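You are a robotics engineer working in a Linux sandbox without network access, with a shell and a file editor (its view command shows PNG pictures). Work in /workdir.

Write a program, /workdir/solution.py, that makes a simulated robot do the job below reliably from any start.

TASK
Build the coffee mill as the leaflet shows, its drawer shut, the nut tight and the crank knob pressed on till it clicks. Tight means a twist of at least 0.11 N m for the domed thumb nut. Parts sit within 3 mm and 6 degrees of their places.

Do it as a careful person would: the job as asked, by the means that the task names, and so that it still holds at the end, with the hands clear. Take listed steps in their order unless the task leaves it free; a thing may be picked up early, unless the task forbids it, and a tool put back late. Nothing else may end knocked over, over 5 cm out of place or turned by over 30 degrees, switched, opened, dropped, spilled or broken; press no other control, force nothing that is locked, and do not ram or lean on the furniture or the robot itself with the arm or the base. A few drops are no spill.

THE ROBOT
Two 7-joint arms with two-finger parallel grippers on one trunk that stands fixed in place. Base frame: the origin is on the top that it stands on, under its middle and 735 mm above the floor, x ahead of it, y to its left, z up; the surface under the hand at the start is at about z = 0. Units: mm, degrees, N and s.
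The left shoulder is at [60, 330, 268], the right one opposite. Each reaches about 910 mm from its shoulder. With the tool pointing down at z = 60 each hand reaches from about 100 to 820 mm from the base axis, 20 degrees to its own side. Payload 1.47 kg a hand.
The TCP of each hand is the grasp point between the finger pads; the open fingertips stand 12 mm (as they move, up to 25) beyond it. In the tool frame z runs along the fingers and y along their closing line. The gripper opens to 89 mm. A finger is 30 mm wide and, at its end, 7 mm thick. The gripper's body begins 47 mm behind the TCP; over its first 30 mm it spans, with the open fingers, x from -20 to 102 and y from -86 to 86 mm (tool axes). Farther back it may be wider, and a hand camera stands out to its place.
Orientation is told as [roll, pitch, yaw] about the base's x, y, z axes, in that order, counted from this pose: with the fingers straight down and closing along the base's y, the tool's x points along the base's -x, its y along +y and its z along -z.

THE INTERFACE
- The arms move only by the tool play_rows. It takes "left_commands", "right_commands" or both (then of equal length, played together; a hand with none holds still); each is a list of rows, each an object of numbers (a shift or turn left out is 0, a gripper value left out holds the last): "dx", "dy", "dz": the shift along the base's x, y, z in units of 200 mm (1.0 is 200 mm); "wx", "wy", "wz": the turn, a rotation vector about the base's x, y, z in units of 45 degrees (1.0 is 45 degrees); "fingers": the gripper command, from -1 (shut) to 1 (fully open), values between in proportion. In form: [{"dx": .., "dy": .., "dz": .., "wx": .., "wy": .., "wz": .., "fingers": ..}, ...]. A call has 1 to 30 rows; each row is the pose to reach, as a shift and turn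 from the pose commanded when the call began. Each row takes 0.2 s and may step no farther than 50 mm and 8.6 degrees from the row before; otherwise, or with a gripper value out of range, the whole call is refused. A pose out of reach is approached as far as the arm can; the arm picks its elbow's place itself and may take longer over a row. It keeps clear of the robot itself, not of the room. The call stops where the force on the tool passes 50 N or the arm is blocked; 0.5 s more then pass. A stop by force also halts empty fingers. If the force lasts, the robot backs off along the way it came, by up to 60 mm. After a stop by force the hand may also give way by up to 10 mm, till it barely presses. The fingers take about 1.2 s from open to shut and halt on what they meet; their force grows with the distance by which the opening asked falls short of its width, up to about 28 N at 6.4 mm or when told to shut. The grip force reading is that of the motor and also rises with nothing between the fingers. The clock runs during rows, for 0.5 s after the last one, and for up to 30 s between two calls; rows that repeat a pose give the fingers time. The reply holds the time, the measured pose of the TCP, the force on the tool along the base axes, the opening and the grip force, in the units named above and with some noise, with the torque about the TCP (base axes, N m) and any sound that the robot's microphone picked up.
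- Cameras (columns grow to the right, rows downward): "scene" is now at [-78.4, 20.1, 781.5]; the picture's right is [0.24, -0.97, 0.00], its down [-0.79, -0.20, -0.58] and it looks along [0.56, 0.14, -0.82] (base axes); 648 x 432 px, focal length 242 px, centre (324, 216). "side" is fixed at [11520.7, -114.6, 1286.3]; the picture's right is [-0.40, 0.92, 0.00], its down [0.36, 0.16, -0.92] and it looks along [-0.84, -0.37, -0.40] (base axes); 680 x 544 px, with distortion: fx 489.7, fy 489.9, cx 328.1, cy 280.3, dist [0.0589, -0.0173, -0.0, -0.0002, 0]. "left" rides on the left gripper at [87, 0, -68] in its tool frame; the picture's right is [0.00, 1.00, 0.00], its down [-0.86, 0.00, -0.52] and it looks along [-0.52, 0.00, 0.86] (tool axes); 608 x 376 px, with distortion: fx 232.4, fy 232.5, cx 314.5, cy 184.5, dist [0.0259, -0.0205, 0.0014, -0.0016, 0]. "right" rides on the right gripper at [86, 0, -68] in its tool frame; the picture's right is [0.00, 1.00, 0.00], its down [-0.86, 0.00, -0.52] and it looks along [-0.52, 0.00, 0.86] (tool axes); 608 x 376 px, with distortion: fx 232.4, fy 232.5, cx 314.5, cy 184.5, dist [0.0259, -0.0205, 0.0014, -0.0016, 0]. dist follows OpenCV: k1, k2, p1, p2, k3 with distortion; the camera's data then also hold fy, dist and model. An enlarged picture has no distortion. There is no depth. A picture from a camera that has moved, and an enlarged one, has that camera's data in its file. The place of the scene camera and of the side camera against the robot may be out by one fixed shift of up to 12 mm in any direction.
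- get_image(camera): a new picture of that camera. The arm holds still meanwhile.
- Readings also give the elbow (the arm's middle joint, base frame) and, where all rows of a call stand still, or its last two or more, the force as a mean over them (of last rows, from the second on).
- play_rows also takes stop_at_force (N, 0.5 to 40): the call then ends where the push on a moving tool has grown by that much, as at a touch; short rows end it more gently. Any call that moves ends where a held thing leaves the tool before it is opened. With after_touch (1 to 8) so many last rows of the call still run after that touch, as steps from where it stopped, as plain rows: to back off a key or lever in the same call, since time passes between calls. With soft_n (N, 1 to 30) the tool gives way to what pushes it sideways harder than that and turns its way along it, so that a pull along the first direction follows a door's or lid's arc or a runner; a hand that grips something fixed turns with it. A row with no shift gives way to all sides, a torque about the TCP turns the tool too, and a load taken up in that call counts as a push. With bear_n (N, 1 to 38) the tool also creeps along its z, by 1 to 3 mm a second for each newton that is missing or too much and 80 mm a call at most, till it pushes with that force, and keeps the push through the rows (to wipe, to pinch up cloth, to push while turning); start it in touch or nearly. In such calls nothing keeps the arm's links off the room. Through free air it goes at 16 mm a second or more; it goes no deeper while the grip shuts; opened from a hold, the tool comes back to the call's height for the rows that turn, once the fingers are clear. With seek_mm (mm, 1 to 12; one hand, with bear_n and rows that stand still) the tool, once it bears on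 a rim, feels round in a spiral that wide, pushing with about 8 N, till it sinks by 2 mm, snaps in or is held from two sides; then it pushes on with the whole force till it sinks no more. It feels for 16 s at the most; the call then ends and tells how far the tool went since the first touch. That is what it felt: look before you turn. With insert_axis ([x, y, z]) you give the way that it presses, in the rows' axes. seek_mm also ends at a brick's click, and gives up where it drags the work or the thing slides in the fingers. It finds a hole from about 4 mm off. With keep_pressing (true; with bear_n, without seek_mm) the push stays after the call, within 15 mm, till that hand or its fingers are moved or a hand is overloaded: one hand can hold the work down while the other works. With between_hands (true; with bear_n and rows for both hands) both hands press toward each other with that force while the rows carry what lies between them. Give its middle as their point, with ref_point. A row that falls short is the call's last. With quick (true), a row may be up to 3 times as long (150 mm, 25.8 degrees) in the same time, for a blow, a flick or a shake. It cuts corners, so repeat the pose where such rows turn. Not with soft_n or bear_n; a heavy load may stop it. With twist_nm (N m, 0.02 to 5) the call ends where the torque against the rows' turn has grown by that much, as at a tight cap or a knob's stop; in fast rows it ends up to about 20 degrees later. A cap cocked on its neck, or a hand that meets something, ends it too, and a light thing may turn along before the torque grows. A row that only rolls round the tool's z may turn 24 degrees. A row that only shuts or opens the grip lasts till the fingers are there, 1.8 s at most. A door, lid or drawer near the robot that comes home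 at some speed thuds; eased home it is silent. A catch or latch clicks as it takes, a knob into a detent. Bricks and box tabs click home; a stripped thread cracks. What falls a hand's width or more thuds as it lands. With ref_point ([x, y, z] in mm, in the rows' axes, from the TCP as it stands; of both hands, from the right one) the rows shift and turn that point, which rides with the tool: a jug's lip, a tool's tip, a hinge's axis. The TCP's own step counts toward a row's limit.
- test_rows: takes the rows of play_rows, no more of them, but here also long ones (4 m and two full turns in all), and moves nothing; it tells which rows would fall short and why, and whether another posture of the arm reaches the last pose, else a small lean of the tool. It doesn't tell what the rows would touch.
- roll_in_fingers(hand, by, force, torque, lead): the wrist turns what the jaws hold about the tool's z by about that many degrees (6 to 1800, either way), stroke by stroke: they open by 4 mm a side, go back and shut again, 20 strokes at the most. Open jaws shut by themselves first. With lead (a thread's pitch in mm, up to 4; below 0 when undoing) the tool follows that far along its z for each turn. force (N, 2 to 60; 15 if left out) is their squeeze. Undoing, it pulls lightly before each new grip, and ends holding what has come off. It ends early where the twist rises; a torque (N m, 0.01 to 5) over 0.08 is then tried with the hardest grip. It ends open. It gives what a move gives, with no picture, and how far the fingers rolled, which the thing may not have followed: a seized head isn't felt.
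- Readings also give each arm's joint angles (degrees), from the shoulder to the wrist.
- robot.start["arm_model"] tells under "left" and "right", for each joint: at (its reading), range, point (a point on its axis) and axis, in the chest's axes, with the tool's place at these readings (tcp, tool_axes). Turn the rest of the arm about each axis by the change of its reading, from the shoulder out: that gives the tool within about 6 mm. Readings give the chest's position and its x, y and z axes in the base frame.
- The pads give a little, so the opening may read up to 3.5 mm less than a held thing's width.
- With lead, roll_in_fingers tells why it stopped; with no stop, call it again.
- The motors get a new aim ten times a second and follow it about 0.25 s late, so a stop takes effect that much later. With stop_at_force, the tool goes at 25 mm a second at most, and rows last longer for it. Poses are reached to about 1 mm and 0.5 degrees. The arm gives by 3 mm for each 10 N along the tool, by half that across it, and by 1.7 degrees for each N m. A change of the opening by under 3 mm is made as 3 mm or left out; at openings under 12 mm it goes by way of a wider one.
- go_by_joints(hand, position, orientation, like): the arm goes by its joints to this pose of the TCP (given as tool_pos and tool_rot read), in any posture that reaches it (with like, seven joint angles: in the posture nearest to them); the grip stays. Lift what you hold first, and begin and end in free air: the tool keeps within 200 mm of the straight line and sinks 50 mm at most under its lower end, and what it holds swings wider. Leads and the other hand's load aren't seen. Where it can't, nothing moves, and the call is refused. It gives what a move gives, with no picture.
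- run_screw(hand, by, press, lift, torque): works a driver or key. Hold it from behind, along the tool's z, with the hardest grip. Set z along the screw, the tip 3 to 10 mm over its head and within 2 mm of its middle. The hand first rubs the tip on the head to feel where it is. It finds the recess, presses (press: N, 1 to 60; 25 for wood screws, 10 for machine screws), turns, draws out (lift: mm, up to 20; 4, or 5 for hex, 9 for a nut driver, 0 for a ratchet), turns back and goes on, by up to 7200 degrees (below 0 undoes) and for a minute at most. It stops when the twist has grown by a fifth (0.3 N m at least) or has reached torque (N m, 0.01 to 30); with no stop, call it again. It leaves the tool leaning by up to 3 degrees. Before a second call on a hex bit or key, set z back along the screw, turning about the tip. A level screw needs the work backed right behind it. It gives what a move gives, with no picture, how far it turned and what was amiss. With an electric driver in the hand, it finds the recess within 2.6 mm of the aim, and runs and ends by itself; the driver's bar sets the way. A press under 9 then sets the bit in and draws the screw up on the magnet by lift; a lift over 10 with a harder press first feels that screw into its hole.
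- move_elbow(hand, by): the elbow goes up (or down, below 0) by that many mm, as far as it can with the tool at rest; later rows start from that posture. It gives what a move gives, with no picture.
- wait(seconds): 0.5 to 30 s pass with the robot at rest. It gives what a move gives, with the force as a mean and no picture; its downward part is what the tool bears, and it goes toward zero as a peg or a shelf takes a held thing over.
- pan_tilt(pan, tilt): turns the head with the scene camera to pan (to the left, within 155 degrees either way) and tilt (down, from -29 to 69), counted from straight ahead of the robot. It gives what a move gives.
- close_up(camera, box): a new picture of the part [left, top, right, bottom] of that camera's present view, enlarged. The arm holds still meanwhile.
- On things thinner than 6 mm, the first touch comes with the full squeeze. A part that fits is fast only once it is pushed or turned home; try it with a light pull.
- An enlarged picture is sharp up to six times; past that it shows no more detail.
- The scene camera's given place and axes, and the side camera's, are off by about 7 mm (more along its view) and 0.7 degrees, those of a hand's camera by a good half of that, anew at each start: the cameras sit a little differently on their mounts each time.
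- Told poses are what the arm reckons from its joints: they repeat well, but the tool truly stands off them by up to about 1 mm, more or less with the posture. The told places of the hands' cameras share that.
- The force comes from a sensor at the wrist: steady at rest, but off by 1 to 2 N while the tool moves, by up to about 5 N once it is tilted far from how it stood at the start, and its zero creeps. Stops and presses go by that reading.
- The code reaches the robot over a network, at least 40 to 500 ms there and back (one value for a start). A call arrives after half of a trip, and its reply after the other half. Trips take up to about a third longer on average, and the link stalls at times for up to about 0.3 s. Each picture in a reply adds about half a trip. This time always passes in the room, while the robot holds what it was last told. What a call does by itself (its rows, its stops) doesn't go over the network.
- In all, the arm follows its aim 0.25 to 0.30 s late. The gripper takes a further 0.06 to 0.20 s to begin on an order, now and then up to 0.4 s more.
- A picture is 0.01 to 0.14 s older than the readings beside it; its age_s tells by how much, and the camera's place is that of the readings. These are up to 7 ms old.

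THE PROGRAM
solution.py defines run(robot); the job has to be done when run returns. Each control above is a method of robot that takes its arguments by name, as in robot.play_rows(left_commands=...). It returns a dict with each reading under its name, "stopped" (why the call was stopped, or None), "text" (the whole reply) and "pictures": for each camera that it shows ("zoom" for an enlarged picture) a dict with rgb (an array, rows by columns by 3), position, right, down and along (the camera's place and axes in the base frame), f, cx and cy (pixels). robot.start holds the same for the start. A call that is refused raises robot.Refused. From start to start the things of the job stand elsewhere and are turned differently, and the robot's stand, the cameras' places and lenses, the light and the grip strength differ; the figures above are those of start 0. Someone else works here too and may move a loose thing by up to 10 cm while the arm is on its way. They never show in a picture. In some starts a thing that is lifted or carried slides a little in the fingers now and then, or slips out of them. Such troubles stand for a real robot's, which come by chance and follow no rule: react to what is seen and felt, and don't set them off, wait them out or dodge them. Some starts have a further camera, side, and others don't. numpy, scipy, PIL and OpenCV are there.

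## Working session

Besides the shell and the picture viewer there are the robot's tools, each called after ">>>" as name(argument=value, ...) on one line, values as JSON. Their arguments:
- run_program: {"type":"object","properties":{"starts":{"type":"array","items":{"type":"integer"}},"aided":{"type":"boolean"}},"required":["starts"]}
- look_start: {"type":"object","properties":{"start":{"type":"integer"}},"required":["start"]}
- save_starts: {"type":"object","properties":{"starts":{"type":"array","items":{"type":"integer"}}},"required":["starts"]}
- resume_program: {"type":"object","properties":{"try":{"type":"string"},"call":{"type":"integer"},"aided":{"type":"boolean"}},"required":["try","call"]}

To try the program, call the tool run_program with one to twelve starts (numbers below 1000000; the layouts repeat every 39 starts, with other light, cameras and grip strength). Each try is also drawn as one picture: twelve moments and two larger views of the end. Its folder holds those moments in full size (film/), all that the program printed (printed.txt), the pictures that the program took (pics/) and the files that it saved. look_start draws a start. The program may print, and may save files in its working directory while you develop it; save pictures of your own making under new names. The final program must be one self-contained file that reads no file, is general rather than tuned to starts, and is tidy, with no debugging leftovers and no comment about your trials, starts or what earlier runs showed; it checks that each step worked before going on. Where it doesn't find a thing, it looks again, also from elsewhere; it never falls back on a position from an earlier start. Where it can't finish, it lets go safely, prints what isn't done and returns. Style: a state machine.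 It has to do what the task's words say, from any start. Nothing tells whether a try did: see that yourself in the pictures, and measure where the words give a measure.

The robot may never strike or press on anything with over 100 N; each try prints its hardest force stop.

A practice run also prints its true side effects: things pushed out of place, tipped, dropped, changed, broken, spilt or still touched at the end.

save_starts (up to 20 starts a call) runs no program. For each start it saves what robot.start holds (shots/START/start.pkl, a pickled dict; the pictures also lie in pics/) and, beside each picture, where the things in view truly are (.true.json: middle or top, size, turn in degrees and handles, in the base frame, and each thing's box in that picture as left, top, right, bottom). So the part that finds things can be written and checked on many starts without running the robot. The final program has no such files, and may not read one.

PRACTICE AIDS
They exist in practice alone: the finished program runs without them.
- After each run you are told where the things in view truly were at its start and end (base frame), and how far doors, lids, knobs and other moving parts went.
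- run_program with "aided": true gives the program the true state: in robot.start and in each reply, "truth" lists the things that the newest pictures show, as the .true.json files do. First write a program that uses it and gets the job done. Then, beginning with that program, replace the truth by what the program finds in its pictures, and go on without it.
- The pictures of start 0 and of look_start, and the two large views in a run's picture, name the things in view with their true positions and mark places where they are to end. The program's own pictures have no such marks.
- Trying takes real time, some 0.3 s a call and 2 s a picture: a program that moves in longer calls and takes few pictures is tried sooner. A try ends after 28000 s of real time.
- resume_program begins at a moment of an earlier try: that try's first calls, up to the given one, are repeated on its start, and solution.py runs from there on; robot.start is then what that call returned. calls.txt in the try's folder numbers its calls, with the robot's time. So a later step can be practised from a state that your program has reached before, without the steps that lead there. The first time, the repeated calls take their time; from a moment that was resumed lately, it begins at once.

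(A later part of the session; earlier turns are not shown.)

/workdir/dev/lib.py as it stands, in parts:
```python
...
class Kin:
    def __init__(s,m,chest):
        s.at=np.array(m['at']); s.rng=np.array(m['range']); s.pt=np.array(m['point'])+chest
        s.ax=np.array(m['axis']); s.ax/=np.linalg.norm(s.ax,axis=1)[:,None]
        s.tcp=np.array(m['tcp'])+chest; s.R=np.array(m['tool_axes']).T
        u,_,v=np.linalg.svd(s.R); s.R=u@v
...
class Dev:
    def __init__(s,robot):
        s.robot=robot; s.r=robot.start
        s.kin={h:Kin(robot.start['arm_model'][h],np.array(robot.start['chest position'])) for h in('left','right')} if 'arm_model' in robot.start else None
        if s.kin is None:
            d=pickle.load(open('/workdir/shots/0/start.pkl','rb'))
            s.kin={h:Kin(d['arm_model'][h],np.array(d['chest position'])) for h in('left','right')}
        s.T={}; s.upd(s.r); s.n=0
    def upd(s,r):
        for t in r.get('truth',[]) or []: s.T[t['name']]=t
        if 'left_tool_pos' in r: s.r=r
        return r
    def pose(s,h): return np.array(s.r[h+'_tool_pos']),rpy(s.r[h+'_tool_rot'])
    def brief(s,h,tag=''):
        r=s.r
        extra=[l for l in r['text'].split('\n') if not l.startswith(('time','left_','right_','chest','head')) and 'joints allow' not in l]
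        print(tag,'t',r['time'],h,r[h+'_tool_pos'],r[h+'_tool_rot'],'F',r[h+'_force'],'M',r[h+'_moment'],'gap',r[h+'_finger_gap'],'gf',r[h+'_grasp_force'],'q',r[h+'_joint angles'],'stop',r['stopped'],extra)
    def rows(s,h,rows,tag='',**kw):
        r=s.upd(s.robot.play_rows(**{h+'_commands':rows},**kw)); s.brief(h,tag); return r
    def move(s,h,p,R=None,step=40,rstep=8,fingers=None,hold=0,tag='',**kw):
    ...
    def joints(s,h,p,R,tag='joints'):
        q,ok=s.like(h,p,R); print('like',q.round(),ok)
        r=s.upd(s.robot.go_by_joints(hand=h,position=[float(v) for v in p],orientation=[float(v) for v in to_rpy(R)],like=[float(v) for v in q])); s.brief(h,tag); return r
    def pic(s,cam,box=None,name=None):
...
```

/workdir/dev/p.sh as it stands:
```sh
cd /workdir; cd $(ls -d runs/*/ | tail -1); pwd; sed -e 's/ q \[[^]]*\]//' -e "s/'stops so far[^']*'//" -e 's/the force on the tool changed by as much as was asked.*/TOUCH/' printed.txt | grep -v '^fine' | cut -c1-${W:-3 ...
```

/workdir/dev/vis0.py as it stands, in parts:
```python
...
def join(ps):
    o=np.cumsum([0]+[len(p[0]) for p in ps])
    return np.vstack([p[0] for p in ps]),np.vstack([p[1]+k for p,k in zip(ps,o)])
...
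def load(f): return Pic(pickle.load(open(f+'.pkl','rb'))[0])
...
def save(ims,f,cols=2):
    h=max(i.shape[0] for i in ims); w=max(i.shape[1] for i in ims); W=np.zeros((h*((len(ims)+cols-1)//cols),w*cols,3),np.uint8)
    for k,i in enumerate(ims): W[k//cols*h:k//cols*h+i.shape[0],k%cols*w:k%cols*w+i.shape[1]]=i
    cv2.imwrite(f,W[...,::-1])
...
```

```bash
cd /workdir; W=150 bash dev/p.sh >/dev/null; cat $(ls -d runs/*/ | tail -1)/printed.txt | cut -c1-170
```

```text
 t 3.2 right [400.4, -329.3, 380.5] [0.0, 0.0, 0.0] F [0.0, 0.1, 0.0] M [-0.02, 0.01, 0.0] gap 88.9 gf 0.1 q [13.8, -26.1, -10.0, 116.4, -4.4, 89.4, -175.2] stop None []
like [ 20.  10.   0. 102.  -0.  67.  20.] True
joints t 7.8 left [554.9, 152.6, 240.0] [0.1, 0.2, 179.9] F [-0.1, 0.1, 0.0] M [-0.01, 0.0, -0.01] gap 88.9 gf 0.0 q [21.4, 10.1, -1.8, 102.6, 0.4, 67.1, 19.4] stop None 
stay t 9.4 err [-0.1  0.5  0.2] [-0.1 -0.2 -0.2] [21.4, 10.0, -1.8, 102.6, 0.4, 67.1, 19.3]
back from [ 4. -4. 19.] t 11.2 err [-0.1 -0.2  0.1] [-0.1 -0.2 -0.2] [21.3, 10.1, -1.6, 102.6, 0.4, 67.0, 19.4]
back from [  3. -16.  11.] t 12.9 err [-0.3  0.5  0.6] [-0.2 -0.2 -0.2] [21.1, 10.0, -1.5, 102.7, 0.4, 67.1, 19.3]
back from [15. 11. -8.] t 14.6 err [0.  0.7 0. ] [-0.  -0.1 -0.1] [21.1, 10.2, -1.5, 102.5, 0.2, 67.2, 19.5]
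back from [-18.  -9.   1.] t 16.4 err [-0.1  0.4  0.1] [0. 0. 0.] [21.0, 10.2, -1.4, 102.4, 0.3, 67.4, 19.5]
back from [-18.  -2.  -9.] t 18.1 err [-0.5  0.3 -0.5] [ 0.   0.  -0.1] [21.0, 10.2, -1.3, 102.5, 0.3, 67.2, 19.5]
back from [-15. -11.  -7.] t 19.8 err [-0.3  0.3  0.3] [0. 0. 0.] [20.9, 10.2, -1.2, 102.5, 0.3, 67.3, 19.5]
back from [ 7. 18. -2.] t 21.5 err [ 0.   0.1 -0.2] [-0.  -0.1  0. ] [20.8, 10.2, -1.1, 102.5, 0.2, 67.2, 19.6]
back from [18. -9.  5.] t 23.2 err [-0.3  0.2  0.4] [-0.  -0.1 -0.1] [20.7, 10.1, -1.0, 102.5, 0.2, 67.2, 19.6]
stay t 25.3 err [-0.1  0.1  0.3] [-0.  -0.1 -0.1] [20.7, 10.2, -1.0, 102.4, 0.2, 67.3, 19.6]
stay t 27.4 err [-0.1  0.1  0.3] [-0.  -0.1 -0.1] [20.7, 10.2, -1.0, 102.4, 0.2, 67.3, 19.6]
stay t 29.7 err [-0.1  0.1  0.3] [-0.  -0.1 -0.1] [20.7, 10.2, -1.0, 102.4, 0.2, 67.3, 19.6]
dither from [ 15.   2. -13.] t 32.9 err [-0.2  0.2  0.4] [-0.  -0.1 -0.1] [20.6, 10.2, -0.9, 102.5, 0.2, 67.3, 19.6]
dither from [-18.  -9.   4.] t 36.1 err [-0.2 -0.2  0. ] [-0.  -0.1 -0.1] [20.5, 10.2, -0.8, 102.4, 0.1, 67.3, 19.6]
dither from [-19.  -4.  -3.] t 39.2 err [-0.2  0.4  0.1] [-0.  -0.1 -0.1] [20.4, 10.2, -0.7, 102.5, 0.1, 67.3, 19.6]
dither from [16.  6. 10.] t 42.3 err [-0.2 -0.5 -0.1] [-0.  -0.1 -0.1] [20.3, 10.2, -0.5, 102.4, 0.1, 67.3, 19.7]
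dither from [-13.  -3.  15.] t 45.4 err [0.1 0.  0. ] [-0.  -0.1 -0.1] [20.2, 10.2, -0.4, 102.4, 0.1, 67.3, 19.7]
dither from [ 12. -10.  12.] t 48.5 err [-0.2 -0.2  0.1] [-0.  -0.1 -0.1] [20.1, 10.2, -0.3, 102.4, 0.1, 67.3, 19.7]
dither from [17. 10.  3.] t 51.6 err [-0.1  0.  -0.1] [-0.  -0.1 -0.1] [20.0, 10.2, -0.2, 102.4, 0.0, 67.3, 19.7]
dither from [-3. 12. 16.] t 54.8 err [0.3 0.  0. ] [-0.  -0.1 -0.1] [19.9, 10.3, -0.1, 102.3, 0.0, 67.3, 19.7]
y step t 56.0 err [0.3 0.  0.1] [-0.  -0.1 -0.1] [19.9, 10.3, -0.1, 102.3, 0.0, 67.3, 19.7]
y step t 57.1 err [ 0.3 -0.2  0.1] [-0.  -0.1 -0.1] [19.9, 10.3, -0.1, 102.3, 0.0, 67.3, 19.7]
y step t 58.2 err [ 0.3 -0.5  0.1] [-0.  -0.1 -0.1] [19.9, 10.3, -0.1, 102.3, 0.0, 67.3, 19.7]
y step t 59.3 err [-0.1  0.2  0.1] [-0.  -0.1  0. ] [19.8, 10.1, -0.2, 102.5, 0.0, 67.3, 19.6]
y step t 60.5 err [-0.2 -0.1  0.1] [-0.  -0.1 -0.1] [19.8, 10.2, -0.2, 102.5, 0.0, 67.3, 19.6]
y step t 61.6 err [-0.2 -0.4  0.1] [-0.  -0.1 -0.1] [19.8, 10.2, -0.2, 102.5, 0.0, 67.3, 19.6]
y step t 62.7 err [-0.2 -0.7  0.1] [-0.  -0.1 -0.1] [19.8, 10.2, -0.2, 102.5, 0.0, 67.3, 19.6]
y step t 63.9 err [-0.2 -0.8  0.1] [-0.  -0.1 -0.1] [19.8, 10.2, -0.2, 102.5, 0.0, 67.3, 19.6]
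y step t 65.0 err [-0.5 -0.1  0.2] [-0.  -0.1  0. ] [19.8, 10.0, -0.2, 102.6, 0.0, 67.2, 19.5]
y step t 66.1 err [-0.5 -0.6  0.1] [-0.  -0.1 -0.1] [19.8, 10.1, -0.2, 102.6, 0.0, 67.2, 19.5]
y step t 67.3 err [-0.5 -0.8  0.1] [-0.  -0.1 -0.1] [19.8, 10.1, -0.2, 102.6, 0.0, 67.2, 19.5]
y step t 68.4 err [-0.5 -1.1  0.1] [-0.  -0.1 -0.1] [19.8, 10.1, -0.2, 102.6, 0.0, 67.2, 19.5]
y step t 69.5 err [-0.5 -1.3  0.1] [-0.  -0.1 -0.1] [19.8, 10.1, -0.2, 102.6, 0.0, 67.2, 19.5]
y step t 70.6 err [-0.4 -0.3  0.3] [-0.  -0.1 -0.1] [19.7, 9.9, -0.2, 102.8, 0.0, 67.2, 19.4]
x step t 71.8 err [ 0.3 -0.7  0.1] [-0.  -0.1 -0.1] [19.9, 10.3, -0.1, 102.3, 0.0, 67.3, 19.8]
x step t 72.9 err [-0.  -0.7  0. ] [-0.  -0.1 -0.1] [19.9, 10.3, -0.1, 102.4, 0.0, 67.3, 19.8]
x step t 74.0 err [-0.3 -0.7  0. ] [-0.  -0.1 -0.1] [19.9, 10.3, -0.1, 102.4, 0.0, 67.3, 19.8]
x step t 75.1 err [-0.5 -0.7  0. ] [-0.  -0.1 -0.1] [19.9, 10.3, -0.1, 102.4, 0.0, 67.3, 19.8]
x step t 76.2 err [ 0.  -0.1 -0.3] [-0.  -0.1 -0.1] [19.9, 10.5, -0.1, 102.1, 0.0, 67.3, 19.7]
x step t 77.4 err [-0.4 -0.2 -0.2] [-0.  -0.1 -0.1] [19.9, 10.4, -0.1, 102.2, 0.0, 67.3, 19.7]
x step t 78.5 err [-0.6 -0.2 -0.2] [-0.  -0.1 -0.1] [19.9, 10.4, -0.1, 102.2, 0.0, 67.3, 19.7]
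x step t 79.7 err [-0.9 -0.2 -0.2] [-0.  -0.1 -0.1] [19.9, 10.4, -0.1, 102.2, 0.0, 67.3, 19.7]
x step t 80.8 err [-1.1 -0.2 -0.2] [-0.  -0.1 -0.1] [19.9, 10.4, -0.1, 102.2, 0.0, 67.3, 19.7]
x step t 82.0 err [-0.1 -0.2 -0.4] [-0.  -0.1 -0.1] [19.8, 10.6, -0.1, 101.9, 0.0, 67.4, 19.6]
x step t 83.1 err [-0.4 -0.3 -0.3] [-0.  -0.1 -0.1] [19.8, 10.6, -0.1, 102.0, 0.0, 67.4, 19.6]
x step t 84.2 err [-0.6 -0.3 -0.3] [-0.  -0.1 -0.1] [19.8, 10.6, -0.1, 102.0, 0.0, 67.4, 19.6]
x step t 85.4 err [-0.9 -0.3 -0.3] [-0.  -0.1 -0.1] [19.8, 10.6, -0.1, 102.0, 0.0, 67.4, 19.6]
x step t 86.5 err [-1.1 -0.3 -0.3] [-0.  -0.1 -0.1] [19.8, 10.6, -0.1, 102.0, 0.0, 67.4, 19.6]
z step t 87.7 err [-0.5 -0.8 -0.2] [-0.  -0.1 -0.1] [19.9, 10.2, -0.1, 102.5, 0.0, 67.2, 19.8]
z step t 88.8 err [-0.4 -0.5  0.6] [-0.  -0.1 -0.1] [19.9, 10.3, -0.1, 102.7, 0.0, 66.9, 19.8]
z step t 90.1 err [-0.5 -0.4 -0.4] [-0.  -0.1 -0.1] [19.9, 10.4, -0.1, 103.2, 0.0, 66.3, 19.8]
z step t 91.3 err [-0.5 -0.4 -0.2] [ 0.   0.  -0.1] [19.9, 10.6, 0.0, 103.5, 0.0, 65.9, 19.8]
z step t 92.5 err [-0.2 -0.5 -0.2] [ 0.   0.  -0.1] [19.9, 10.7, 0.0, 103.8, 0.0, 65.4, 19.8]
z step t 93.6 err [-0.2 -0.6 -0.3] [-0.  -0.1 -0.1] [19.9, 10.8, 0.0, 104.2, 0.0, 64.9, 19.8]
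z step t 94.7 err [-1.  -1.1  0. ] [-0.  -0.1 -0.1] [19.9, 10.8, 0.0, 104.7, 0.0, 64.4, 19.9]
z step t 96.0 err [-0.8 -1.  -0.2] [ 0.   0.  -0.1] [19.9, 11.0, 0.0, 105.0, 0.0, 64.0, 19.9]
z step t 97.1 err [-0.9 -1.2  0.3] [-0.  -0.1 -0.1] [19.9, 11.1, 0.0, 105.2, 0.0, 63.6, 19.9]
z step t 98.3 err [-0.8 -1.1  0. ] [-0.  -0.1 -0.1] [19.9, 11.3, 0.0, 105.6, 0.0, 63.1, 19.9]
z step t 99.5 err [-0.8 -0.1  0.1] [-0.  -0.1 -0.1] [19.8, 11.3, 0.0, 105.9, 0.0, 62.6, 19.8]
z step t 100.6 err [-0.9 -0.3  0.1] [-0.  -0.1 -0.1] [19.8, 11.5, 0.0, 106.2, 0.0, 62.2, 19.8]
z step t 101.7 err [-0.7 -0.1  0. ] [-0.  -0.1 -0.1] [19.8, 11.7, 0.0, 106.6, 0.0, 61.7, 19.8]
z step t 102.9 err [-0.5 -0.4  0.2] [-0.  -0.1 -0.1] [19.8, 11.9, 0.0, 106.8, 0.0, 61.3, 19.8]
```

```bash
cd /workdir; mkdir -p src; cat > src/a_base.py <<'EOF'
"""Builds the coffee mill of the leaflet with one arm, its hand camera and the head camera."""
import itertools
from dataclasses import dataclass, field

import cv2
import numpy as np
from scipy import ndimage
from scipy.spatial.transform import Rotation

# ---------------------------------------------------------------- poses (4 x 4, mm and degrees)

X, Y, Z = np.eye(3)
TOOL_DOWN = np.diag([-1.0, 1.0, -1.0, 1.0])


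class Trouble(Exception):
    """A step did not work; the state machine looks again and decides what to do."""


class Slipped(Trouble):
    """The held part has left the fingers."""


def frame(at=(0, 0, 0), turn=(0, 0, 0)):
    pose = np.eye(4)
    pose[:3, :3] = Rotation.from_rotvec(np.array(turn, float), degrees=True).as_matrix()
    pose[:3, 3] = at
    return pose


def spun(turn):
    return frame(turn=turn)


def placed(pose, at):
    pose = pose.copy()
    pose[:3, 3] = at
    return pose


def shifted(pose, by):
    return placed(pose, pose[:3, 3] + by)


def inverse(pose):
    return np.linalg.inv(pose)


def carry(pose, points):
    return np.asarray(points, float) @ np.swapaxes(pose[..., :3, :3], -1, -2) + (
        pose[:3, 3] if pose.ndim == 2 else pose[:, None, :3, 3])


def turn_between(start, end):
    return Rotation.from_matrix(end[..., :3, :3] @ np.swapaxes(start[..., :3, :3], -1, -2)).as_rotvec(degrees=True)


def blend(start, end, share):
    turned = spun(share * turn_between(start, end)) @ start
    return placed(turned, start[:3, 3] + share * (end[:3, 3] - start[:3, 3]))


def norm(vectors):
    return np.linalg.norm(vectors, axis=-1)


def unit(vectors):
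    return vectors / (norm(vectors)[..., None] + 1e-12)


def heading(vector):
    return np.degrees(np.arctan2(vector[..., 1], vector[..., 0]))


def wrapped(angle, period=360):
    return (angle + period / 2) % period - period / 2


def lean(pose):
    return np.degrees(np.arccos(np.clip(pose[2, 2], -1, 1)))


def pointing_down(yaw, tilt=0.0, roll=0.0):
    """Tool axes. A positive tilt lowers the hand camera, a roll lowers one finger."""
    return spun(yaw * Z) @ spun(-tilt * Y) @ spun(roll * X) @ TOOL_DOWN


def line(start, end, step=45.0, turn_step=8.0):
    count = int(max(norm(end[:3, 3] - start[:3, 3]) / step, norm(turn_between(start, end)) / turn_step)) + 1
    return [blend(start, end, (i + 1) / count) for i in range(count)]
EOF
cat > src/b_arm.py <<'EOF'


# ---------------------------------------------------------------- the arm

FULL_GAP = 89.0
CAMERA_IN_TOOL = np.array([[0, -0.8565, -0.5162, 86.7], [1, 0, 0, 0], [0, -0.5162, 0.8565, -68], [0, 0, 0, 1]])


def finger_reach(gap):
    """How far the fingertips stand beyond the TCP at this opening."""
    return np.sqrt(55 ** 2 - (gap / 2 - 9) ** 2) - 30.04


class Chain:
    """Kinematics of one arm, for many postures at once."""

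    def __init__(self, model, chest):
        self.zero = np.array(model['at'])
        self.limits = np.array(model['range']).T
        self.points = np.array(model['point']) + chest
        self.axes = unit(np.array(model['axis']))
        self.tool = frame(np.array(model['tcp']) + chest, Rotation.from_matrix(
            np.array(model['tool_axes']).T).as_rotvec(degrees=True))
        self.shoulder = self.points[0]

    def forward(self, joints):
        """Tool poses, and a point on and the direction of each joint's axis."""
        moved = np.tile(np.eye(4), (len(joints), 1, 1))
        points, axes = [], []
        for point, axis, angle in zip(self.points, self.axes, np.radians(joints - self.zero).T):
            points.append(moved[:, :3, :3] @ point + moved[:, :3, 3])
            axes.append(moved[:, :3, :3] @ axis)
            cross = np.cross(np.eye(3), axis)
            link = np.tile(np.eye(4), (len(joints), 1, 1))
            link[:, :3, :3] += np.sin(angle)[:, None, None] * cross + (1 - np.cos(angle))[:, None, None] * (cross @ cross)
            link[:, :3, 3] = point - link[:, :3, :3] @ point
            moved = moved @ link
        return moved @ self.tool, np.stack(points, 1), np.stack(axes, 1)

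    def solve(self, targets, joints, rounds=30):
        """Joint angles near the given ones, with the elbow's swing kept, and whether they reach the targets."""
        joints = np.array(joints, float)
        for _ in range(rounds):
            tools, points, axes = self.forward(joints)
            miss = np.hstack([targets[:, :3, 3] - tools[:, :3, 3], 3.5 * turn_between(tools, targets)])
            if np.abs(miss).max() < 0.05:
                break
            rates = np.concatenate([np.cross(axes, tools[:, None, :3, 3] - points), 200 * axes], 2)
            rates[:, 2] = 0
            pull = np.linalg.solve(np.swapaxes(rates, 1, 2) @ rates + 30 * np.eye(6), miss[..., None])
            change = np.degrees(rates @ pull)[..., 0]
            joints += change * np.minimum(1, 25 / (np.abs(change).max(1, keepdims=True) + 1e-9))
            joints[:, :6] = np.clip(joints[:, :6], *self.limits[:, :6])
        return joints, np.abs(miss).max(1) < 0.5

    def upright(self, targets):
        """The postures with the elbow up and the wrist unflipped."""
        joints = np.tile([0.0, 10, 0, 100, 0, 70, 0], (len(targets), 1))
        wrist = targets[:, :3, 3] - 247 * targets[:, :3, 2] - self.shoulder
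        joints[:, 0] = heading(wrist) * self.axes[0, 2]
        tools, _, axes = self.forward(joints)
        joints[:, 6] = (turn_between(tools, targets) * axes[:, 6]).sum(1)
        joints, reached = self.solve(targets, joints)
        joints[:, 6] = wrapped(joints[:, 6])
        return joints, reached

    def slack(self, joints):
        """Degrees left to the nearest joint limit or to a stretched elbow or wrist."""
        to_limit = np.minimum(joints - self.limits[0], self.limits[1] - joints).min(1)
        return np.minimum(to_limit, np.minimum(joints[:, 3] - 22, joints[:, 5] - 2))


class Arm:
    """One arm, moved by absolute poses. `goal` follows the pose that was last commanded."""

    def __init__(self, robot, side):
        self.robot, self.side = robot, side
        self.chain = Chain(robot.start['arm_model'][side], np.array(robot.start['chest position']))
        self.read(robot.start)
        self.goal = self.pose

    def read(self, reply):
        angles = Rotation.from_euler('xyz', reply[self.side + '_tool_rot'], degrees=True)
        self.pose = frame(reply[self.side + '_tool_pos'], angles.as_rotvec(degrees=True)) @ TOOL_DOWN
        self.joints = np.array(reply[self.side + '_joint angles'])
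        self.force = np.array(reply[self.side + '_force'])
        self.moment = np.array(reply[self.side + '_moment'])
        self.gap = reply[self.side + '_finger_gap']
        self.text = reply['text']

    def call(self, control, **arguments):
        try:
            reply = getattr(self.robot, control)(**arguments)
        except self.robot.Refused as refusal:
            raise Trouble(f'{control} was refused: {refusal}')
        self.read(reply)
        return reply['stopped'] or ''

    def give_up_goal(self, reason):
        self.goal = self.pose
        raise (Slipped if 'left the tool' in reason else Trouble)(reason)

    def play(self, poses, gap=None, **options):
        """Runs through the poses; tells whether a touch or a twist ended that early."""
        for first in range(0, len(poses), 30):
            batch, rows = poses[first:first + 30], []
            for pose in batch:
                values = np.r_[(pose[:3, 3] - self.goal[:3, 3]) / 200, turn_between(self.goal, pose) / 45]
                rows.append(dict(zip(('dx', 'dy', 'dz', 'wx', 'wy', 'wz'), values.tolist())))
                if gap is not None:
                    rows[-1]['fingers'] = float(np.clip(2 * gap / FULL_GAP - 1, -1, 1))
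            stopped = self.call('play_rows', **{self.side + '_commands': rows}, **options)
            if 'as much as was asked' in stopped:
                way = [pose for ends in zip([self.goal] + batch, batch) for pose in line(*ends, 0.2, 0.2)]
                self.goal = min(way, key=self.distance_to)
                return True
            if stopped:
                self.give_up_goal(stopped)
            yielding = 'soft_n' in options or 'bear_n' in options
            self.goal = self.pose if yielding else batch[-1]
            if 'out of reach' in self.text and self.distance_to(self.goal) > 3:
                self.give_up_goal('a pose was out of reach')
        return False

    def distance_to(self, pose):
        return norm(pose[:3, 3] - self.pose[:3, 3]) + norm(turn_between(self.pose, pose))

    def move(self, *targets, step=45.0, **options):
        return self.play([pose for ends in zip((self.goal,) + targets, targets) for pose in line(*ends, step)], **options)

    def feel(self, target, force, step=4.0):
        """Goes toward the target; tells whether something was touched on the way."""
        return self.move(target, step=step, stop_at_force=force)

    def settle(self, target, swing=1.6):
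        """Arrives with a fading shake, which frees the joints from their friction."""
        way = target[:3, 3] - self.chain.shoulder
        across = unit(np.cross(Z, way))
        shake = swing * (across + np.cross(across, Z) + 0.6 * Z)
        poses = [shifted(target, share * shake) for share in (1, -0.8, 0.55, -0.3, 0)]
        self.play(line(self.goal, poses[0]) + poses[1:])

    def grip(self, gap):
        self.play([self.goal], gap)

    def rest_force(self):
        self.call('wait', seconds=0.5)
        return self.force

    def swing(self, target, joints):
        angles = Rotation.from_matrix((target @ TOOL_DOWN)[:3, :3]).as_euler('xyz', degrees=True)
        stopped = self.call('go_by_joints', hand=self.side, position=target[:3, 3].tolist(),
                            orientation=angles.tolist(), like=joints.tolist())
        if stopped or self.distance_to(target) > 5:
            self.give_up_goal(stopped or 'a pose was out of reach')
        self.goal = target
EOF
cat > dev/exp.py <<'EOF'
import sys,pickle,glob
exec(open('/workdir/src/a_base.py').read()); exec(open('/workdir/src/b_arm.py').read())
from PIL import Image
np.set_printoptions(suppress=True,precision=2,linewidth=200)
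class Spy:
    def __init__(s,robot):
        s.r=robot; s.Refused=robot.Refused; s.T={}; s.n=0; s.side='left'
        s.start=dict(robot.start)
        if 'arm_model' not in s.start: s.start['arm_model']=pickle.load(open('/workdir/shots/0/start.pkl','rb'))['arm_model']
        s.tag=''
    def __getattr__(s,name):
        def f(**kw):
            r=getattr(s.r,name)(**kw); s.n+=1
            for t in r.get('truth',[]) or []: s.T[t['name']]=t
            h=s.side
            if name not in('get_image','close_up'):
                extra=[l for l in r['text'].split('\n') if l and not l.startswith(('time','left_','right_','chest','head','stopped')) and 'joints allow' not in l]
                st=r['stopped']; st='' if not st else 'TOUCH' if 'as much as was asked' in st else st
                print(s.n,name[:5],s.tag,'t',r['time'],r[h+'_tool_pos'],r[h+'_tool_rot'],'F',r[h+'_force'],'M',r[h+'_moment'],'gap',r[h+'_finger_gap'],st,*extra); s.tag=''
            return r
        return f
    def show(s,*names):
        for n in names:
            for k,t in s.T.items():
                if n in k: print('   TRUE',k,t['centre'],'yaw',t['yaw'],'tilt',t['tilt'],t['foot_top_z'])
def snap(A,pt=None,size=None,name=None):
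    if pt is None: r=A.robot.get_image(camera=A.side); P=r['pictures'][A.side]
    else:
        v=carry(inverse(A.pose@CAMERA_IN_TOOL),pt); u=232.4*v[:2]/v[2]+[314.5,184.5]; hw=max(232.4*size/2/v[2],31)
        r=A.robot.close_up(camera=A.side,box=[int(k) for k in (max(0,u[0]-hw*1.6),max(0,u[1]-hw),min(608,u[0]+hw*1.6),min(376,u[1]+hw))]); P=r['pictures']['zoom']
    if name: Image.fromarray(P['rgb']).save(name+'.png'); pickle.dump((P,r.get('truth'),A.pose),open(name+'.pkl','wb'))
def T(p,yaw,tilt=0,roll=0): return placed(pointing_down(yaw,tilt,roll),p)
def over(A,G,z,gap=None):
    if A.goal[2,3]<z-1: A.move(shifted(A.goal,(z-A.goal[2,3])*Z),gap=gap)
    H=shifted(G,(z-G[2,3])*Z); q,ok=A.chain.upright(H[None]); assert ok[0]; A.swing(H,q[0])
def pick(A,G,op,z=260,lift=30):
    over(A,G,z); A.move(shifted(G,35*Z),gap=op); A.grip(op); assert not A.feel(G,5,5); A.settle(G,1.2); A.grip(0); A.move(shifted(G,lift*Z))
FZ=8.7
EOF
cat > solution.py <<'EOF'
exec(open('/workdir/dev/exp.py').read())
def run(robot):
    S=Spy(robot); A=Arm(S,'left'); B=Arm(S,'right'); B.move(placed(B.goal,[400,-330,380]))
    print('--- drawer')
    G=T([544.7+25,353.8,FZ+26+finger_reach(59)],180); pick(A,G,80,300,45)
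    face=152.1+52
    P=T([555.3,face+69+8,G[2,3]+11.1],90)
    A.move(shifted(P,[0,50,34]),P); A.settle(P); S.tag='insert'
    assert not A.feel(shifted(P,-54*Y),3)
    A.grip(75); A.move(shifted(A.goal,50*Z)); snap(A); S.show('drawer','case')
    Q=T([555.5,face+23+26+15+15,FZ+22+24],270)
    over(A,Q,200); A.grip(0); A.move(shifted(Q,30*Z)); assert not A.feel(Q,5); snap(A,name='released')
    S.tag='push'; A.feel(placed(Q,[555.5,face+26+15-8,Q[2,3]]),4,3); A.rest_force(); snap(A,name='pushed'); S.show('drawer','case')
    A.move(shifted(A.goal,15*Y)); A.move(shifted(A.goal,150*Z),gap=89); snap(A,name='after'); S.show('drawer','case')
    print('--- cone nearer')
    G=T([745.8,60.8,FZ+13+4.6],180,-18)@frame([0,0,-(finger_reach(20)-3)])
    pick(A,G,40,260,160); d=np.array([420-745.8,260-60.8,0]); A.move(shifted(G,d+160*Z),shifted(G,d+10*Z)); A.feel(shifted(G,d-3*Z),3,2); A.grip(45); A.move(shifted(G,d+60*Z)); snap(A); S.show('cone')
    print('--- ring burr nearer')
    G=T([863.4,301.3,FZ+17],180,-40)@frame([0,0,-(finger_reach(40)-12)])
    pick(A,G,65,260,60); d=np.array([650-863.4,355-301.3,0]); A.move(shifted(G,d+60*Z),shifted(G,d+10*Z)); A.feel(shifted(G,d-3*Z),3,2); A.grip(65); A.move(shifted(G,d+60*Z)); snap(A); S.show('ring burr')
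    print('--- spindle')
    G=T([715.6,106.8,FZ+127-40+finger_reach(10)],270); pick(A,G,35,220,110)
    P=placed(G,[555.5,152.1,G[2,3]+110]); A.move(P); P[2,3]=G[2,3]+83; A.settle(P); S.tag='insert'
    A.feel(shifted(P,-30*Z),5,2); A.grip(40); A.move(shifted(A.goal,60*Z)); snap(A,[555.5,152.1,170],90,'sp_rel'); S.show('spindle','case')
    print('--- cone')
    G=T([420,260,FZ+15+finger_reach(20)],180); pick(A,G,45,260); snap(A,carry(A.pose,[0,0,25]),70,'cone_held'); S.show('cone')
    P=T([555.5,152.1,196+4+15+finger_reach(20)],180); A.move(placed(G,[420,260,P[2,3]+15]),shifted(P,15*Z)); snap(A,P[:3,3]-30*Z,90,'cone_over'); A.settle(P); S.tag='down'
    A.feel(shifted(P,-89*Z),4,3); snap(A,name='cone_down'); S.show('cone','spindle'); A.grip(45); A.move(shifted(P,10*Z)); snap(A,[555.5,152.1,120],110,'cone_done'); S.show('cone','spindle')
    print('--- ring burr')
    G=T([650,355,FZ+21+finger_reach(40)],180); pick(A,G,65,260); snap(A,carry(A.pose,[0,0,25]),70,'rb_held'); S.show('ring burr')
    P=T([555.5,152.1,196+4+21+finger_reach(40)],180); A.move(placed(G,[650,355,P[2,3]+15]),shifted(P,15*Z)); A.move(shifted(P,-70*Z)); A.settle(A.goal); S.tag='down'
    A.feel(shifted(P,-95*Z),4,3); snap(A,name='rb_down'); S.show('ring burr','spindle'); A.grip(60); A.move(shifted(P,10*Z)); snap(A,[555.5,152.1,120],110,'rb_done'); S.show('ring burr','cone','spindle')
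EOF
```

```text
(no output)
```

>>> run_program(starts=[0], aided=true)

```text
start 0: the program crashed; ended at 44 s after 19 calls; force stops 0; side effects: mill drawer is still touched; picture: runs/014_start0/film.png
truly, at the start (base frame, mm): grounds drawer middle [578.0, 355.0, 34.0], turned -90.0 degrees; mill spindle middle [715.0, 108.0, 73.0], turned 180.0 degrees; cone burr middle [745.0, 62.0, 22.0], turned -176.0 degrees; ring burr middle [863.0, 302.0, 24.0], turned -93.0 degrees; bean hopper middle [385.0, 108.0, 31.0], turned 180.0 degrees; copper hopper lid middle [244.0, 122.0, 21.0], turned -94.0 degrees; setting ring middle [183.0, 219.0, 13.0], turned 13.0 degrees; mill crank middle [228.0, 336.0, 22.0], turned 139.0 degrees; domed thumb nut middle [657.0, 290.0, 19.0], turned 46.0 degrees; wooden crank knob middle [484.0, 296.0, 21.0], turned -92.0 degrees; coffee mill leaflet middle [555.0, -63.0, 142.0], turned 180.0 degrees; inlaid mill case middle [555.0, 152.0, 58.0], turned 180.0 degrees; coffee mill board middle [555.0, 108.0, 14.0], turned 180.0 degrees
truly, at the end (base frame, mm): grounds drawer middle [555.0, 220.0, 43.0], turned 180.0 degrees; mill spindle middle [715.0, 108.0, 73.0], turned 180.0 degrees; cone burr middle [745.0, 62.0, 22.0], turned -176.0 degrees; ring burr middle [863.0, 302.0, 24.0], turned -93.0 degrees; bean hopper middle [385.0, 108.0, 31.0], turned 180.0 degrees; copper hopper lid middle [244.0, 122.0, 21.0], turned -94.0 degrees; setting ring middle [183.0, 219.0, 13.0], turned 13.0 degrees; mill crank middle [228.0, 336.0, 22.0], turned 139.0 degrees; domed thumb nut middle [657.0, 290.0, 19.0], turned 46.0 degrees; wooden crank knob middle [484.0, 296.0, 21.0], turned -92.0 degrees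; inlaid mill case middle [555.0, 152.0, 58.0], turned -180.0 degrees; coffee mill board middle [555.0, 108.0, 14.0], turned 180.0 degrees; coffee mill leaflet middle [555.0, -63.0, 142.0], turned 180.0 degrees
0.01, -0.01] gap 88.9 
--- drawer
2 go_by  t 7.3 [570.3, 354.4, 299.7] [0.0, -0.3, -179.8] F [0.1, 0.1, -0.2] M [-0.01, 0.02, 0.0] gap 88.9 
3 play_  t 10.0 [569.7, 353.7, 91.7] [0.0, -0.2, -179.9] F [0.1, -0.1, -0.2] M [0.01, 0.02, 0.0] gap 80.0 
4 play_  t 12.0 [569.5, 353.9, 90.5] [0.0, -0.2, -179.9] F [0.1, -0.1, -0.2] M [0.01, 0.02, 0.0] gap 80.0 
5 play_  t 14.3 [569.6, 353.7, 55.5] [0.0, -0.2, -179.9] F [0.0, 0.1, 0.0] M [-0.01, -0.01, 0.0] gap 80.0 
6 play_  t 16.3 [569.7, 353.4, 55.3] [0.0, -0.2, -179.9] F [0.1, 0.1, -0.1] M [-0.02, 0.02, -0.01] gap 80.0 
7 play_  t 18.5 [569.8, 353.6, 55.5] [0.0, -0.2, -179.9] F [0.0, 0.2, -0.1] M [-0.04, -0.01, -0.01] gap 58.9 
8 play_  t 19.8 [570.0, 354.2, 100.8] [0.0, -0.2, -179.9] F [0.2, 0.2, -0.6] M [-0.02, 0.03, 0.0] gap 58.9 
9 play_  t 23.5 [555.5, 281.0, 67.3] [-0.1, -0.2, 89.9] F [0.2, 0.0, -0.7] M [0.02, 0.03, 0.0] gap 58.9 
10 play_  t 25.5 [554.9, 280.8, 66.6] [0.0, -0.1, 90.0] F [-0.1, -0.1, -0.8] M [0.02, -0.02, 0.0] gap 58.9 
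11 play_ insert t 29.2 [555.6, 226.7, 67.3] [0.0, -0.1, 90.0] F [0.0, 0.2, -0.8] M [-0.02, -0.01, 0.0] gap 58.9 
12 play_  t 30.8 [555.5, 227.1, 67.0] [0.0, -0.1, 90.0] F [0.0, 0.0, -0.1] M [0.0, -0.01, 0.0] gap 75.3 
13 play_  t 32.2 [554.5, 227.5, 117.0] [0.0, -0.1, 90.0] F [0.0, 0.0, -0.3] M [0.0, 0.0, 0.0] gap 75.3 
   TRUE grounds drawer [555.0, 220.0, 43.0] yaw -180.0 tilt 3 [16.0, 71.0]
   TRUE inlaid mill case [555.0, 152.0, 58.0] yaw -180.0 tilt 0 [9.0, 107.0]
15 play_  t 34.2 [555.3, 227.0, 201.0] [-0.1, -0.1, 90.0] F [0.1, 0.0, 0.0] M [0.0, 0.01, 0.0] gap 75.3 
16 go_by  t 38.7 [555.1, 283.1, 199.8] [-0.1, -0.1, -90.1] F [0.0, 0.1, -0.4] M [-0.01, 0.01, 0.01] gap 75.3 
17 play_  t 40.9 [555.3, 283.0, 199.8] [-0.1, -0.1, -90.2] F [0.2, 0.0, -0.3] M [0.0, 0.02, 0.0] gap 0.0 
18 play_  t 42.4 [555.8, 282.7, 85.0] [-0.1, -0.1, -90.2] F [0.1, 0.0, -0.1] M [0.0, 0.02, 0.0] gap 0.0 
19 play_  t 44.2 [555.8, 283.2, 75.4] [-0.1, -0.2, -90.2] F [0.2, -0.5, 1.3] M [-0.03, 0.03, 0.0] gap 0.0 TOUCH
Traceback (most recent call last):
  File "solution.py", line 12, in run
    over(A,Q,200); A.grip(0); A.move(shifted(Q,30*Z)); assert not A.feel(Q,5); snap(A,name='released')
                                                              ^^^^^^^^^^^^^^^
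AssertionError
```

```bash
cd /workdir; cat > dev/p.sh <<'EOF'
cd /workdir; cd $(ls -d runs/*/ | tail -${1:-1} | head -1); pwd; cut -c1-${W:-260} printed.txt | grep -E -- "${G:-.}"
EOF
G='TRUE|---|TOUCH|insert|push|down|Error|wait|click|sound' bash dev/p.sh
```

```text
/workdir/runs/014_start0
--- drawer
11 play_ insert t 29.2 [555.6, 226.7, 67.3] [0.0, -0.1, 90.0] F [0.0, 0.2, -0.8] M [-0.02, -0.01, 0.0] gap 58.9 
   TRUE grounds drawer [555.0, 220.0, 43.0] yaw -180.0 tilt 3 [16.0, 71.0]
   TRUE inlaid mill case [555.0, 152.0, 58.0] yaw -180.0 tilt 0 [9.0, 107.0]
19 play_  t 44.2 [555.8, 283.2, 75.4] [-0.1, -0.2, -90.2] F [0.2, -0.5, 1.3] M [-0.03, 0.03, 0.0] gap 0.0 TOUCH
AssertionError
```

```bash
cd /workdir; cp solution.py dev/e014.py; python - <<'EOF'
s=open('/workdir/dev/e014.py').read().split('\n')
i=[k for k,l in enumerate(s) if "S.tag='push'" in l][0]
new=s[:2]+["    S=Spy(robot); A=Arm(S,'left'); face=152.1+52",
"    Q=T([555.5,303,FZ+32+24],270); A.move(shifted(Q,30*Z)); assert not A.feel(Q,5); snap(A,name='released')"]+s[i:]
open('/workdir/solution.py','w').write('\n'.join(new))
EOF
```

```text
(no output)
```

>>> resume_program(try="014_start0", call=18, aided=true)

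```text
start 0: the program crashed; ended at 99 s after 30 calls; force stops 0; side effects: none; picture: runs/015_start0/film.png
truly, at the start (base frame, mm): grounds drawer middle [578.0, 355.0, 34.0], turned -90.0 degrees; mill spindle middle [715.0, 108.0, 73.0], turned 180.0 degrees; cone burr middle [745.0, 62.0, 22.0], turned -176.0 degrees; ring burr middle [863.0, 302.0, 24.0], turned -93.0 degrees; bean hopper middle [385.0, 108.0, 31.0], turned 180.0 degrees; copper hopper lid middle [244.0, 122.0, 21.0], turned -94.0 degrees; setting ring middle [183.0, 219.0, 13.0], turned 13.0 degrees; mill crank middle [228.0, 336.0, 22.0], turned 139.0 degrees; domed thumb nut middle [657.0, 290.0, 19.0], turned 46.0 degrees; wooden crank knob middle [484.0, 296.0, 21.0], turned -92.0 degrees; coffee mill leaflet middle [555.0, -63.0, 142.0], turned 180.0 degrees; inlaid mill case middle [555.0, 152.0, 58.0], turned 180.0 degrees; coffee mill board middle [555.0, 108.0, 14.0], turned 180.0 degrees
truly, at the end (base frame, mm): grounds drawer middle [555.0, 171.0, 44.0], turned -180.0 degrees; mill spindle middle [715.0, 108.0, 73.0], turned 180.0 degrees; cone burr middle [420.0, 261.0, 22.0], turned -177.0 degrees; ring burr middle [864.0, 297.0, 24.0], turned -98.0 degrees; bean hopper middle [385.0, 108.0, 31.0], turned 180.0 degrees; copper hopper lid middle [244.0, 122.0, 21.0], turned -94.0 degrees; setting ring middle [183.0, 219.0, 13.0], turned 13.0 degrees; mill crank middle [228.0, 336.0, 22.0], turned 139.0 degrees; wooden crank knob middle [484.0, 296.0, 21.0], turned -92.0 degrees; inlaid mill case middle [555.0, 152.0, 58.0], turned -180.0 degrees; coffee mill board middle [555.0, 108.0, 14.0], turned -180.0 degrees; coffee mill leaflet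 middle [555.0, -63.0, 142.0], turned 180.0 degrees
 60.9, 47.6] [-0.1, 17.9, -179.9] F [0.2, -0.3, 0.3] M [0.01, 0.06, 0.02] gap 21.1 
17 play_  t 73.0 [738.5, 60.8, 207.2] [0.1, 17.9, -180.0] F [0.2, 0.2, -0.2] M [-0.02, 0.03, -0.02] gap 21.1 
18 play_  t 76.6 [412.5, 259.6, 57.4] [-0.2, 18.1, 180.0] F [0.0, 0.2, -0.9] M [-0.04, 0.01, -0.01] gap 21.1 
19 play_  t 79.1 [413.4, 260.4, 47.2] [-0.2, 18.1, -180.0] F [-0.9, 0.3, 1.5] M [-0.04, 0.07, -0.01] gap 21.1 TOUCH
20 play_  t 80.8 [413.3, 260.3, 47.2] [-0.2, 18.1, -180.0] F [0.1, 0.1, 0.1] M [-0.02, 0.02, -0.01] gap 45.2 
21 play_  t 82.2 [412.8, 260.1, 107.5] [0.1, 17.8, -179.9] F [0.4, 0.3, 0.5] M [-0.01, 0.06, -0.01] gap 45.2 
   TRUE cone burr [420.0, 261.0, 22.0] yaw -177.0 tilt 0 [9.0, 34.0]
--- ring burr nearer
23 play_  t 84.5 [412.5, 259.8, 259.8] [0.1, 17.9, 180.0] F [0.4, -0.1, 0.0] M [0.0, 0.06, 0.0] gap 45.6 
24 go_by  t 87.2 [856.1, 301.7, 259.5] [0.2, 39.8, -179.9] F [0.3, 0.3, 0.1] M [-0.04, 0.05, -0.02] gap 45.2 
25 play_  t 89.4 [855.8, 301.1, 69.6] [0.1, 40.0, -180.0] F [0.3, 0.2, -0.1] M [-0.03, 0.04, -0.04] gap 64.4 
26 play_  t 90.5 [855.9, 301.2, 70.0] [0.1, 40.0, -180.0] F [0.3, 0.3, 0.4] M [-0.04, 0.06, -0.04] gap 64.4 
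27 play_  t 93.0 [855.5, 301.4, 35.0] [0.1, 40.0, -180.0] F [0.4, 0.2, 0.4] M [-0.02, 0.09, -0.02] gap 64.4 
28 play_  t 94.9 [855.2, 300.9, 34.7] [0.1, 40.0, -180.0] F [0.4, 0.2, 0.3] M [-0.03, 0.07, -0.03] gap 64.4 
29 play_  t 97.4 [856.1, 300.5, 37.7] [0.2, 40.0, -180.0] F [-1.5, -0.4, 3.9] M [0.0, 0.04, -0.04] gap 40.2 
30 play_  t 99.2 [856.2, 301.4, 94.3] [-0.1, 40.0, 179.9] F [0.4, 0.2, 0.2] M [-0.02, 0.06, -0.02] gap 15.2 stopped in row 2 (left hand): the held thing left the tool; the commanded pose is now the measured one
Traceback (most recent call last):
  File "solution.py", line 12, in run
    pick(A,G,65,260,60); d=np.array([650-863.4,355-301.3,0]); A.move(shifted(G,d+60*Z),shifted(G,d+10*Z)); A.feel(shifted(G,d-3*Z),3,2); A.grip(65); A.move(shifted(G,d+60*Z)); snap(A); S.show('ring burr')
    ~~~~^^^^^^^^^^^^^^^
  File "<string>", line 37, in pick
  File "<string>", line 129, in move
  File "<string>", line 118, in play
  File "<string>", line 101, in give_up_goal
<run_path>.Slipped: stopped in row 2 (left hand): the held thing left the tool; the commanded pose is now the measured one
```

```bash
cd /workdir; G='TRUE|---|TOUCH|insert|push|down|Error|wait|click|sound' bash dev/p.sh
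```

```text
/workdir/runs/015_start0
4 play_ push t 52.0 [554.4, 245.7, 64.5] [0.0, 0.0, -89.8] F [0.3, 1.2, 0.0] M [-0.01, 0.01, -0.01] gap 0.0 TOUCH
5 wait  t 53.4 [554.4, 245.7, 64.5] [0.0, 0.0, -89.8] F [0.0, 0.4, -0.2] M [0.01, -0.01, 0.0] gap 0.0 
   TRUE grounds drawer [555.0, 171.0, 44.0] yaw -180.0 tilt 0 [19.0, 69.0]
   TRUE inlaid mill case [555.0, 152.0, 58.0] yaw -180.0 tilt 0 [9.0, 107.0]
   TRUE grounds drawer [555.0, 171.0, 44.0] yaw -180.0 tilt 0 [19.0, 69.0]
   TRUE inlaid mill case [555.0, 152.0, 58.0] yaw -180.0 tilt 0 [9.0, 107.0]
--- cone nearer
19 play_  t 79.1 [413.4, 260.4, 47.2] [-0.2, 18.1, -180.0] F [-0.9, 0.3, 1.5] M [-0.04, 0.07, -0.01] gap 21.1 TOUCH
   TRUE cone burr [420.0, 261.0, 22.0] yaw -177.0 tilt 0 [9.0, 34.0]
--- ring burr nearer
```

```bash
cd /workdir; tail -5 runs/015_start0/calls.txt; python - <<'EOF'
s=open('/workdir/dev/e014.py').read().split('\n')
i=[k for k,l in enumerate(s) if "ring burr nearer" in l][0]
new=s[:2]+["    S=Spy(robot); A=Arm(S,'left'); face=152.1+52"]+s[i:]
open('/workdir/solution.py','w').write('\n'.join(new).replace('863.4,301.3','864.2,296.5').replace('650-863.4,355-301.3','650-864.2,355-296.5'))
EOF
```

```text
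44 90.5 s play_rows
45 93.0 s play_rows
46 94.9 s play_rows
47 97.4 s play_rows
48 99.2 s play_rows
```

>>> resume_program(try="015_start0", call=48, aided=true)

```text
start 0: the program crashed; ended at 101 s after 1 calls; force stops 0; side effects: none; picture: runs/016_start0/film.png
truly, at the start (base frame, mm): grounds drawer middle [578.0, 355.0, 34.0], turned -90.0 degrees; mill spindle middle [715.0, 108.0, 73.0], turned 180.0 degrees; cone burr middle [745.0, 62.0, 22.0], turned -176.0 degrees; ring burr middle [863.0, 302.0, 24.0], turned -93.0 degrees; bean hopper middle [385.0, 108.0, 31.0], turned 180.0 degrees; copper hopper lid middle [244.0, 122.0, 21.0], turned -94.0 degrees; setting ring middle [183.0, 219.0, 13.0], turned 13.0 degrees; mill crank middle [228.0, 336.0, 22.0], turned 139.0 degrees; domed thumb nut middle [657.0, 290.0, 19.0], turned 46.0 degrees; wooden crank knob middle [484.0, 296.0, 21.0], turned -92.0 degrees; coffee mill leaflet middle [555.0, -63.0, 142.0], turned 180.0 degrees; inlaid mill case middle [555.0, 152.0, 58.0], turned 180.0 degrees; coffee mill board middle [555.0, 108.0, 14.0], turned 180.0 degrees
truly, at the end (base frame, mm): grounds drawer middle [555.0, 171.0, 44.0], turned -180.0 degrees; mill spindle middle [715.0, 108.0, 73.0], turned 180.0 degrees; cone burr middle [420.0, 261.0, 22.0], turned -177.0 degrees; ring burr middle [899.0, 252.0, 24.0], turned 168.0 degrees; bean hopper middle [385.0, 108.0, 31.0], turned 180.0 degrees; copper hopper lid middle [244.0, 122.0, 21.0], turned -94.0 degrees; setting ring middle [183.0, 219.0, 13.0], turned 13.0 degrees; mill crank middle [228.0, 336.0, 22.0], turned 139.0 degrees; domed thumb nut middle [657.0, 290.0, 19.0], turned 46.0 degrees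; wooden crank knob middle [484.0, 296.0, 21.0], turned -92.0 degrees; inlaid mill case middle [555.0, 152.0, 58.0], turned -180.0 degrees; coffee mill leaflet middle [555.0, -63.0, 142.0], turned 180.0 degrees; coffee mill board middle [555.0, 108.0, 14.0], turned -180.0 degrees
--- ring burr nearer
1 play_  t 101.0 [856.2, 301.5, 251.4] [0.0, 40.0, 179.9] F [0.5, 0.2, 0.8] M [-0.03, 0.14, -0.03] gap 0.0 stopped in row 4 (left hand): the held thing left the tool; the commanded pose is now the measured one
Traceback (most recent call last):
  File "solution.py", line 6, in run
    pick(A,G,65,260,60); d=np.array([650-864.2,355-296.5,0]); A.move(shifted(G,d+60*Z),shifted(G,d+10*Z)); A.feel(shifted(G,d-3*Z),3,2); A.grip(65); A.move(shifted(G,d+60*Z)); snap(A); S.show('ring burr')
    ~~~~^^^^^^^^^^^^^^^
  File "<string>", line 37, in pick
  File "<string>", line 34, in over
  File "<string>", line 129, in move
  File "<string>", line 118, in play
  File "<string>", line 101, in give_up_goal
<run_path>.Slipped: stopped in row 4 (left hand): the held thing left the tool; the commanded pose is now the measured one
```

```bash
cd /workdir; G='TRUE|---|TOUCH|insert|push|down|Error|wait|click|sound|left the' bash dev/p.sh
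```

```text
/workdir/runs/016_start0
--- ring burr nearer
1 play_  t 101.0 [856.2, 301.5, 251.4] [0.0, 40.0, 179.9] F [0.5, 0.2, 0.8] M [-0.03, 0.14, -0.03] gap 0.0 stopped in row 4 (left hand): the held thing left the tool; the commanded pose is now the measured one
<run_path>.Slipped: stopped in row 4 (left hand): the held thing left the tool; the commanded pose is now the measured one
```

```bash
cd /workdir; tail -1 runs/016_start0/calls.txt; python - <<'EOF'
s=open('/workdir/dev/e014.py').read().split('\n')
i=[k for k,l in enumerate(s) if "ring burr nearer" in l][0]
new=s[:2]+["    S=Spy(robot); A=Arm(S,'left'); face=152.1+52; A.grip(89)"]+s[i:]
open('/workdir/solution.py','w').write('\n'.join(new).replace('863.4,301.3,FZ+17],180,-40','899.4,251.3,FZ+17],175,-45').replace('650-863.4,355-301.3','650-899.4,355-251.3'))
EOF
```

```text
49 101.0 s play_rows
```

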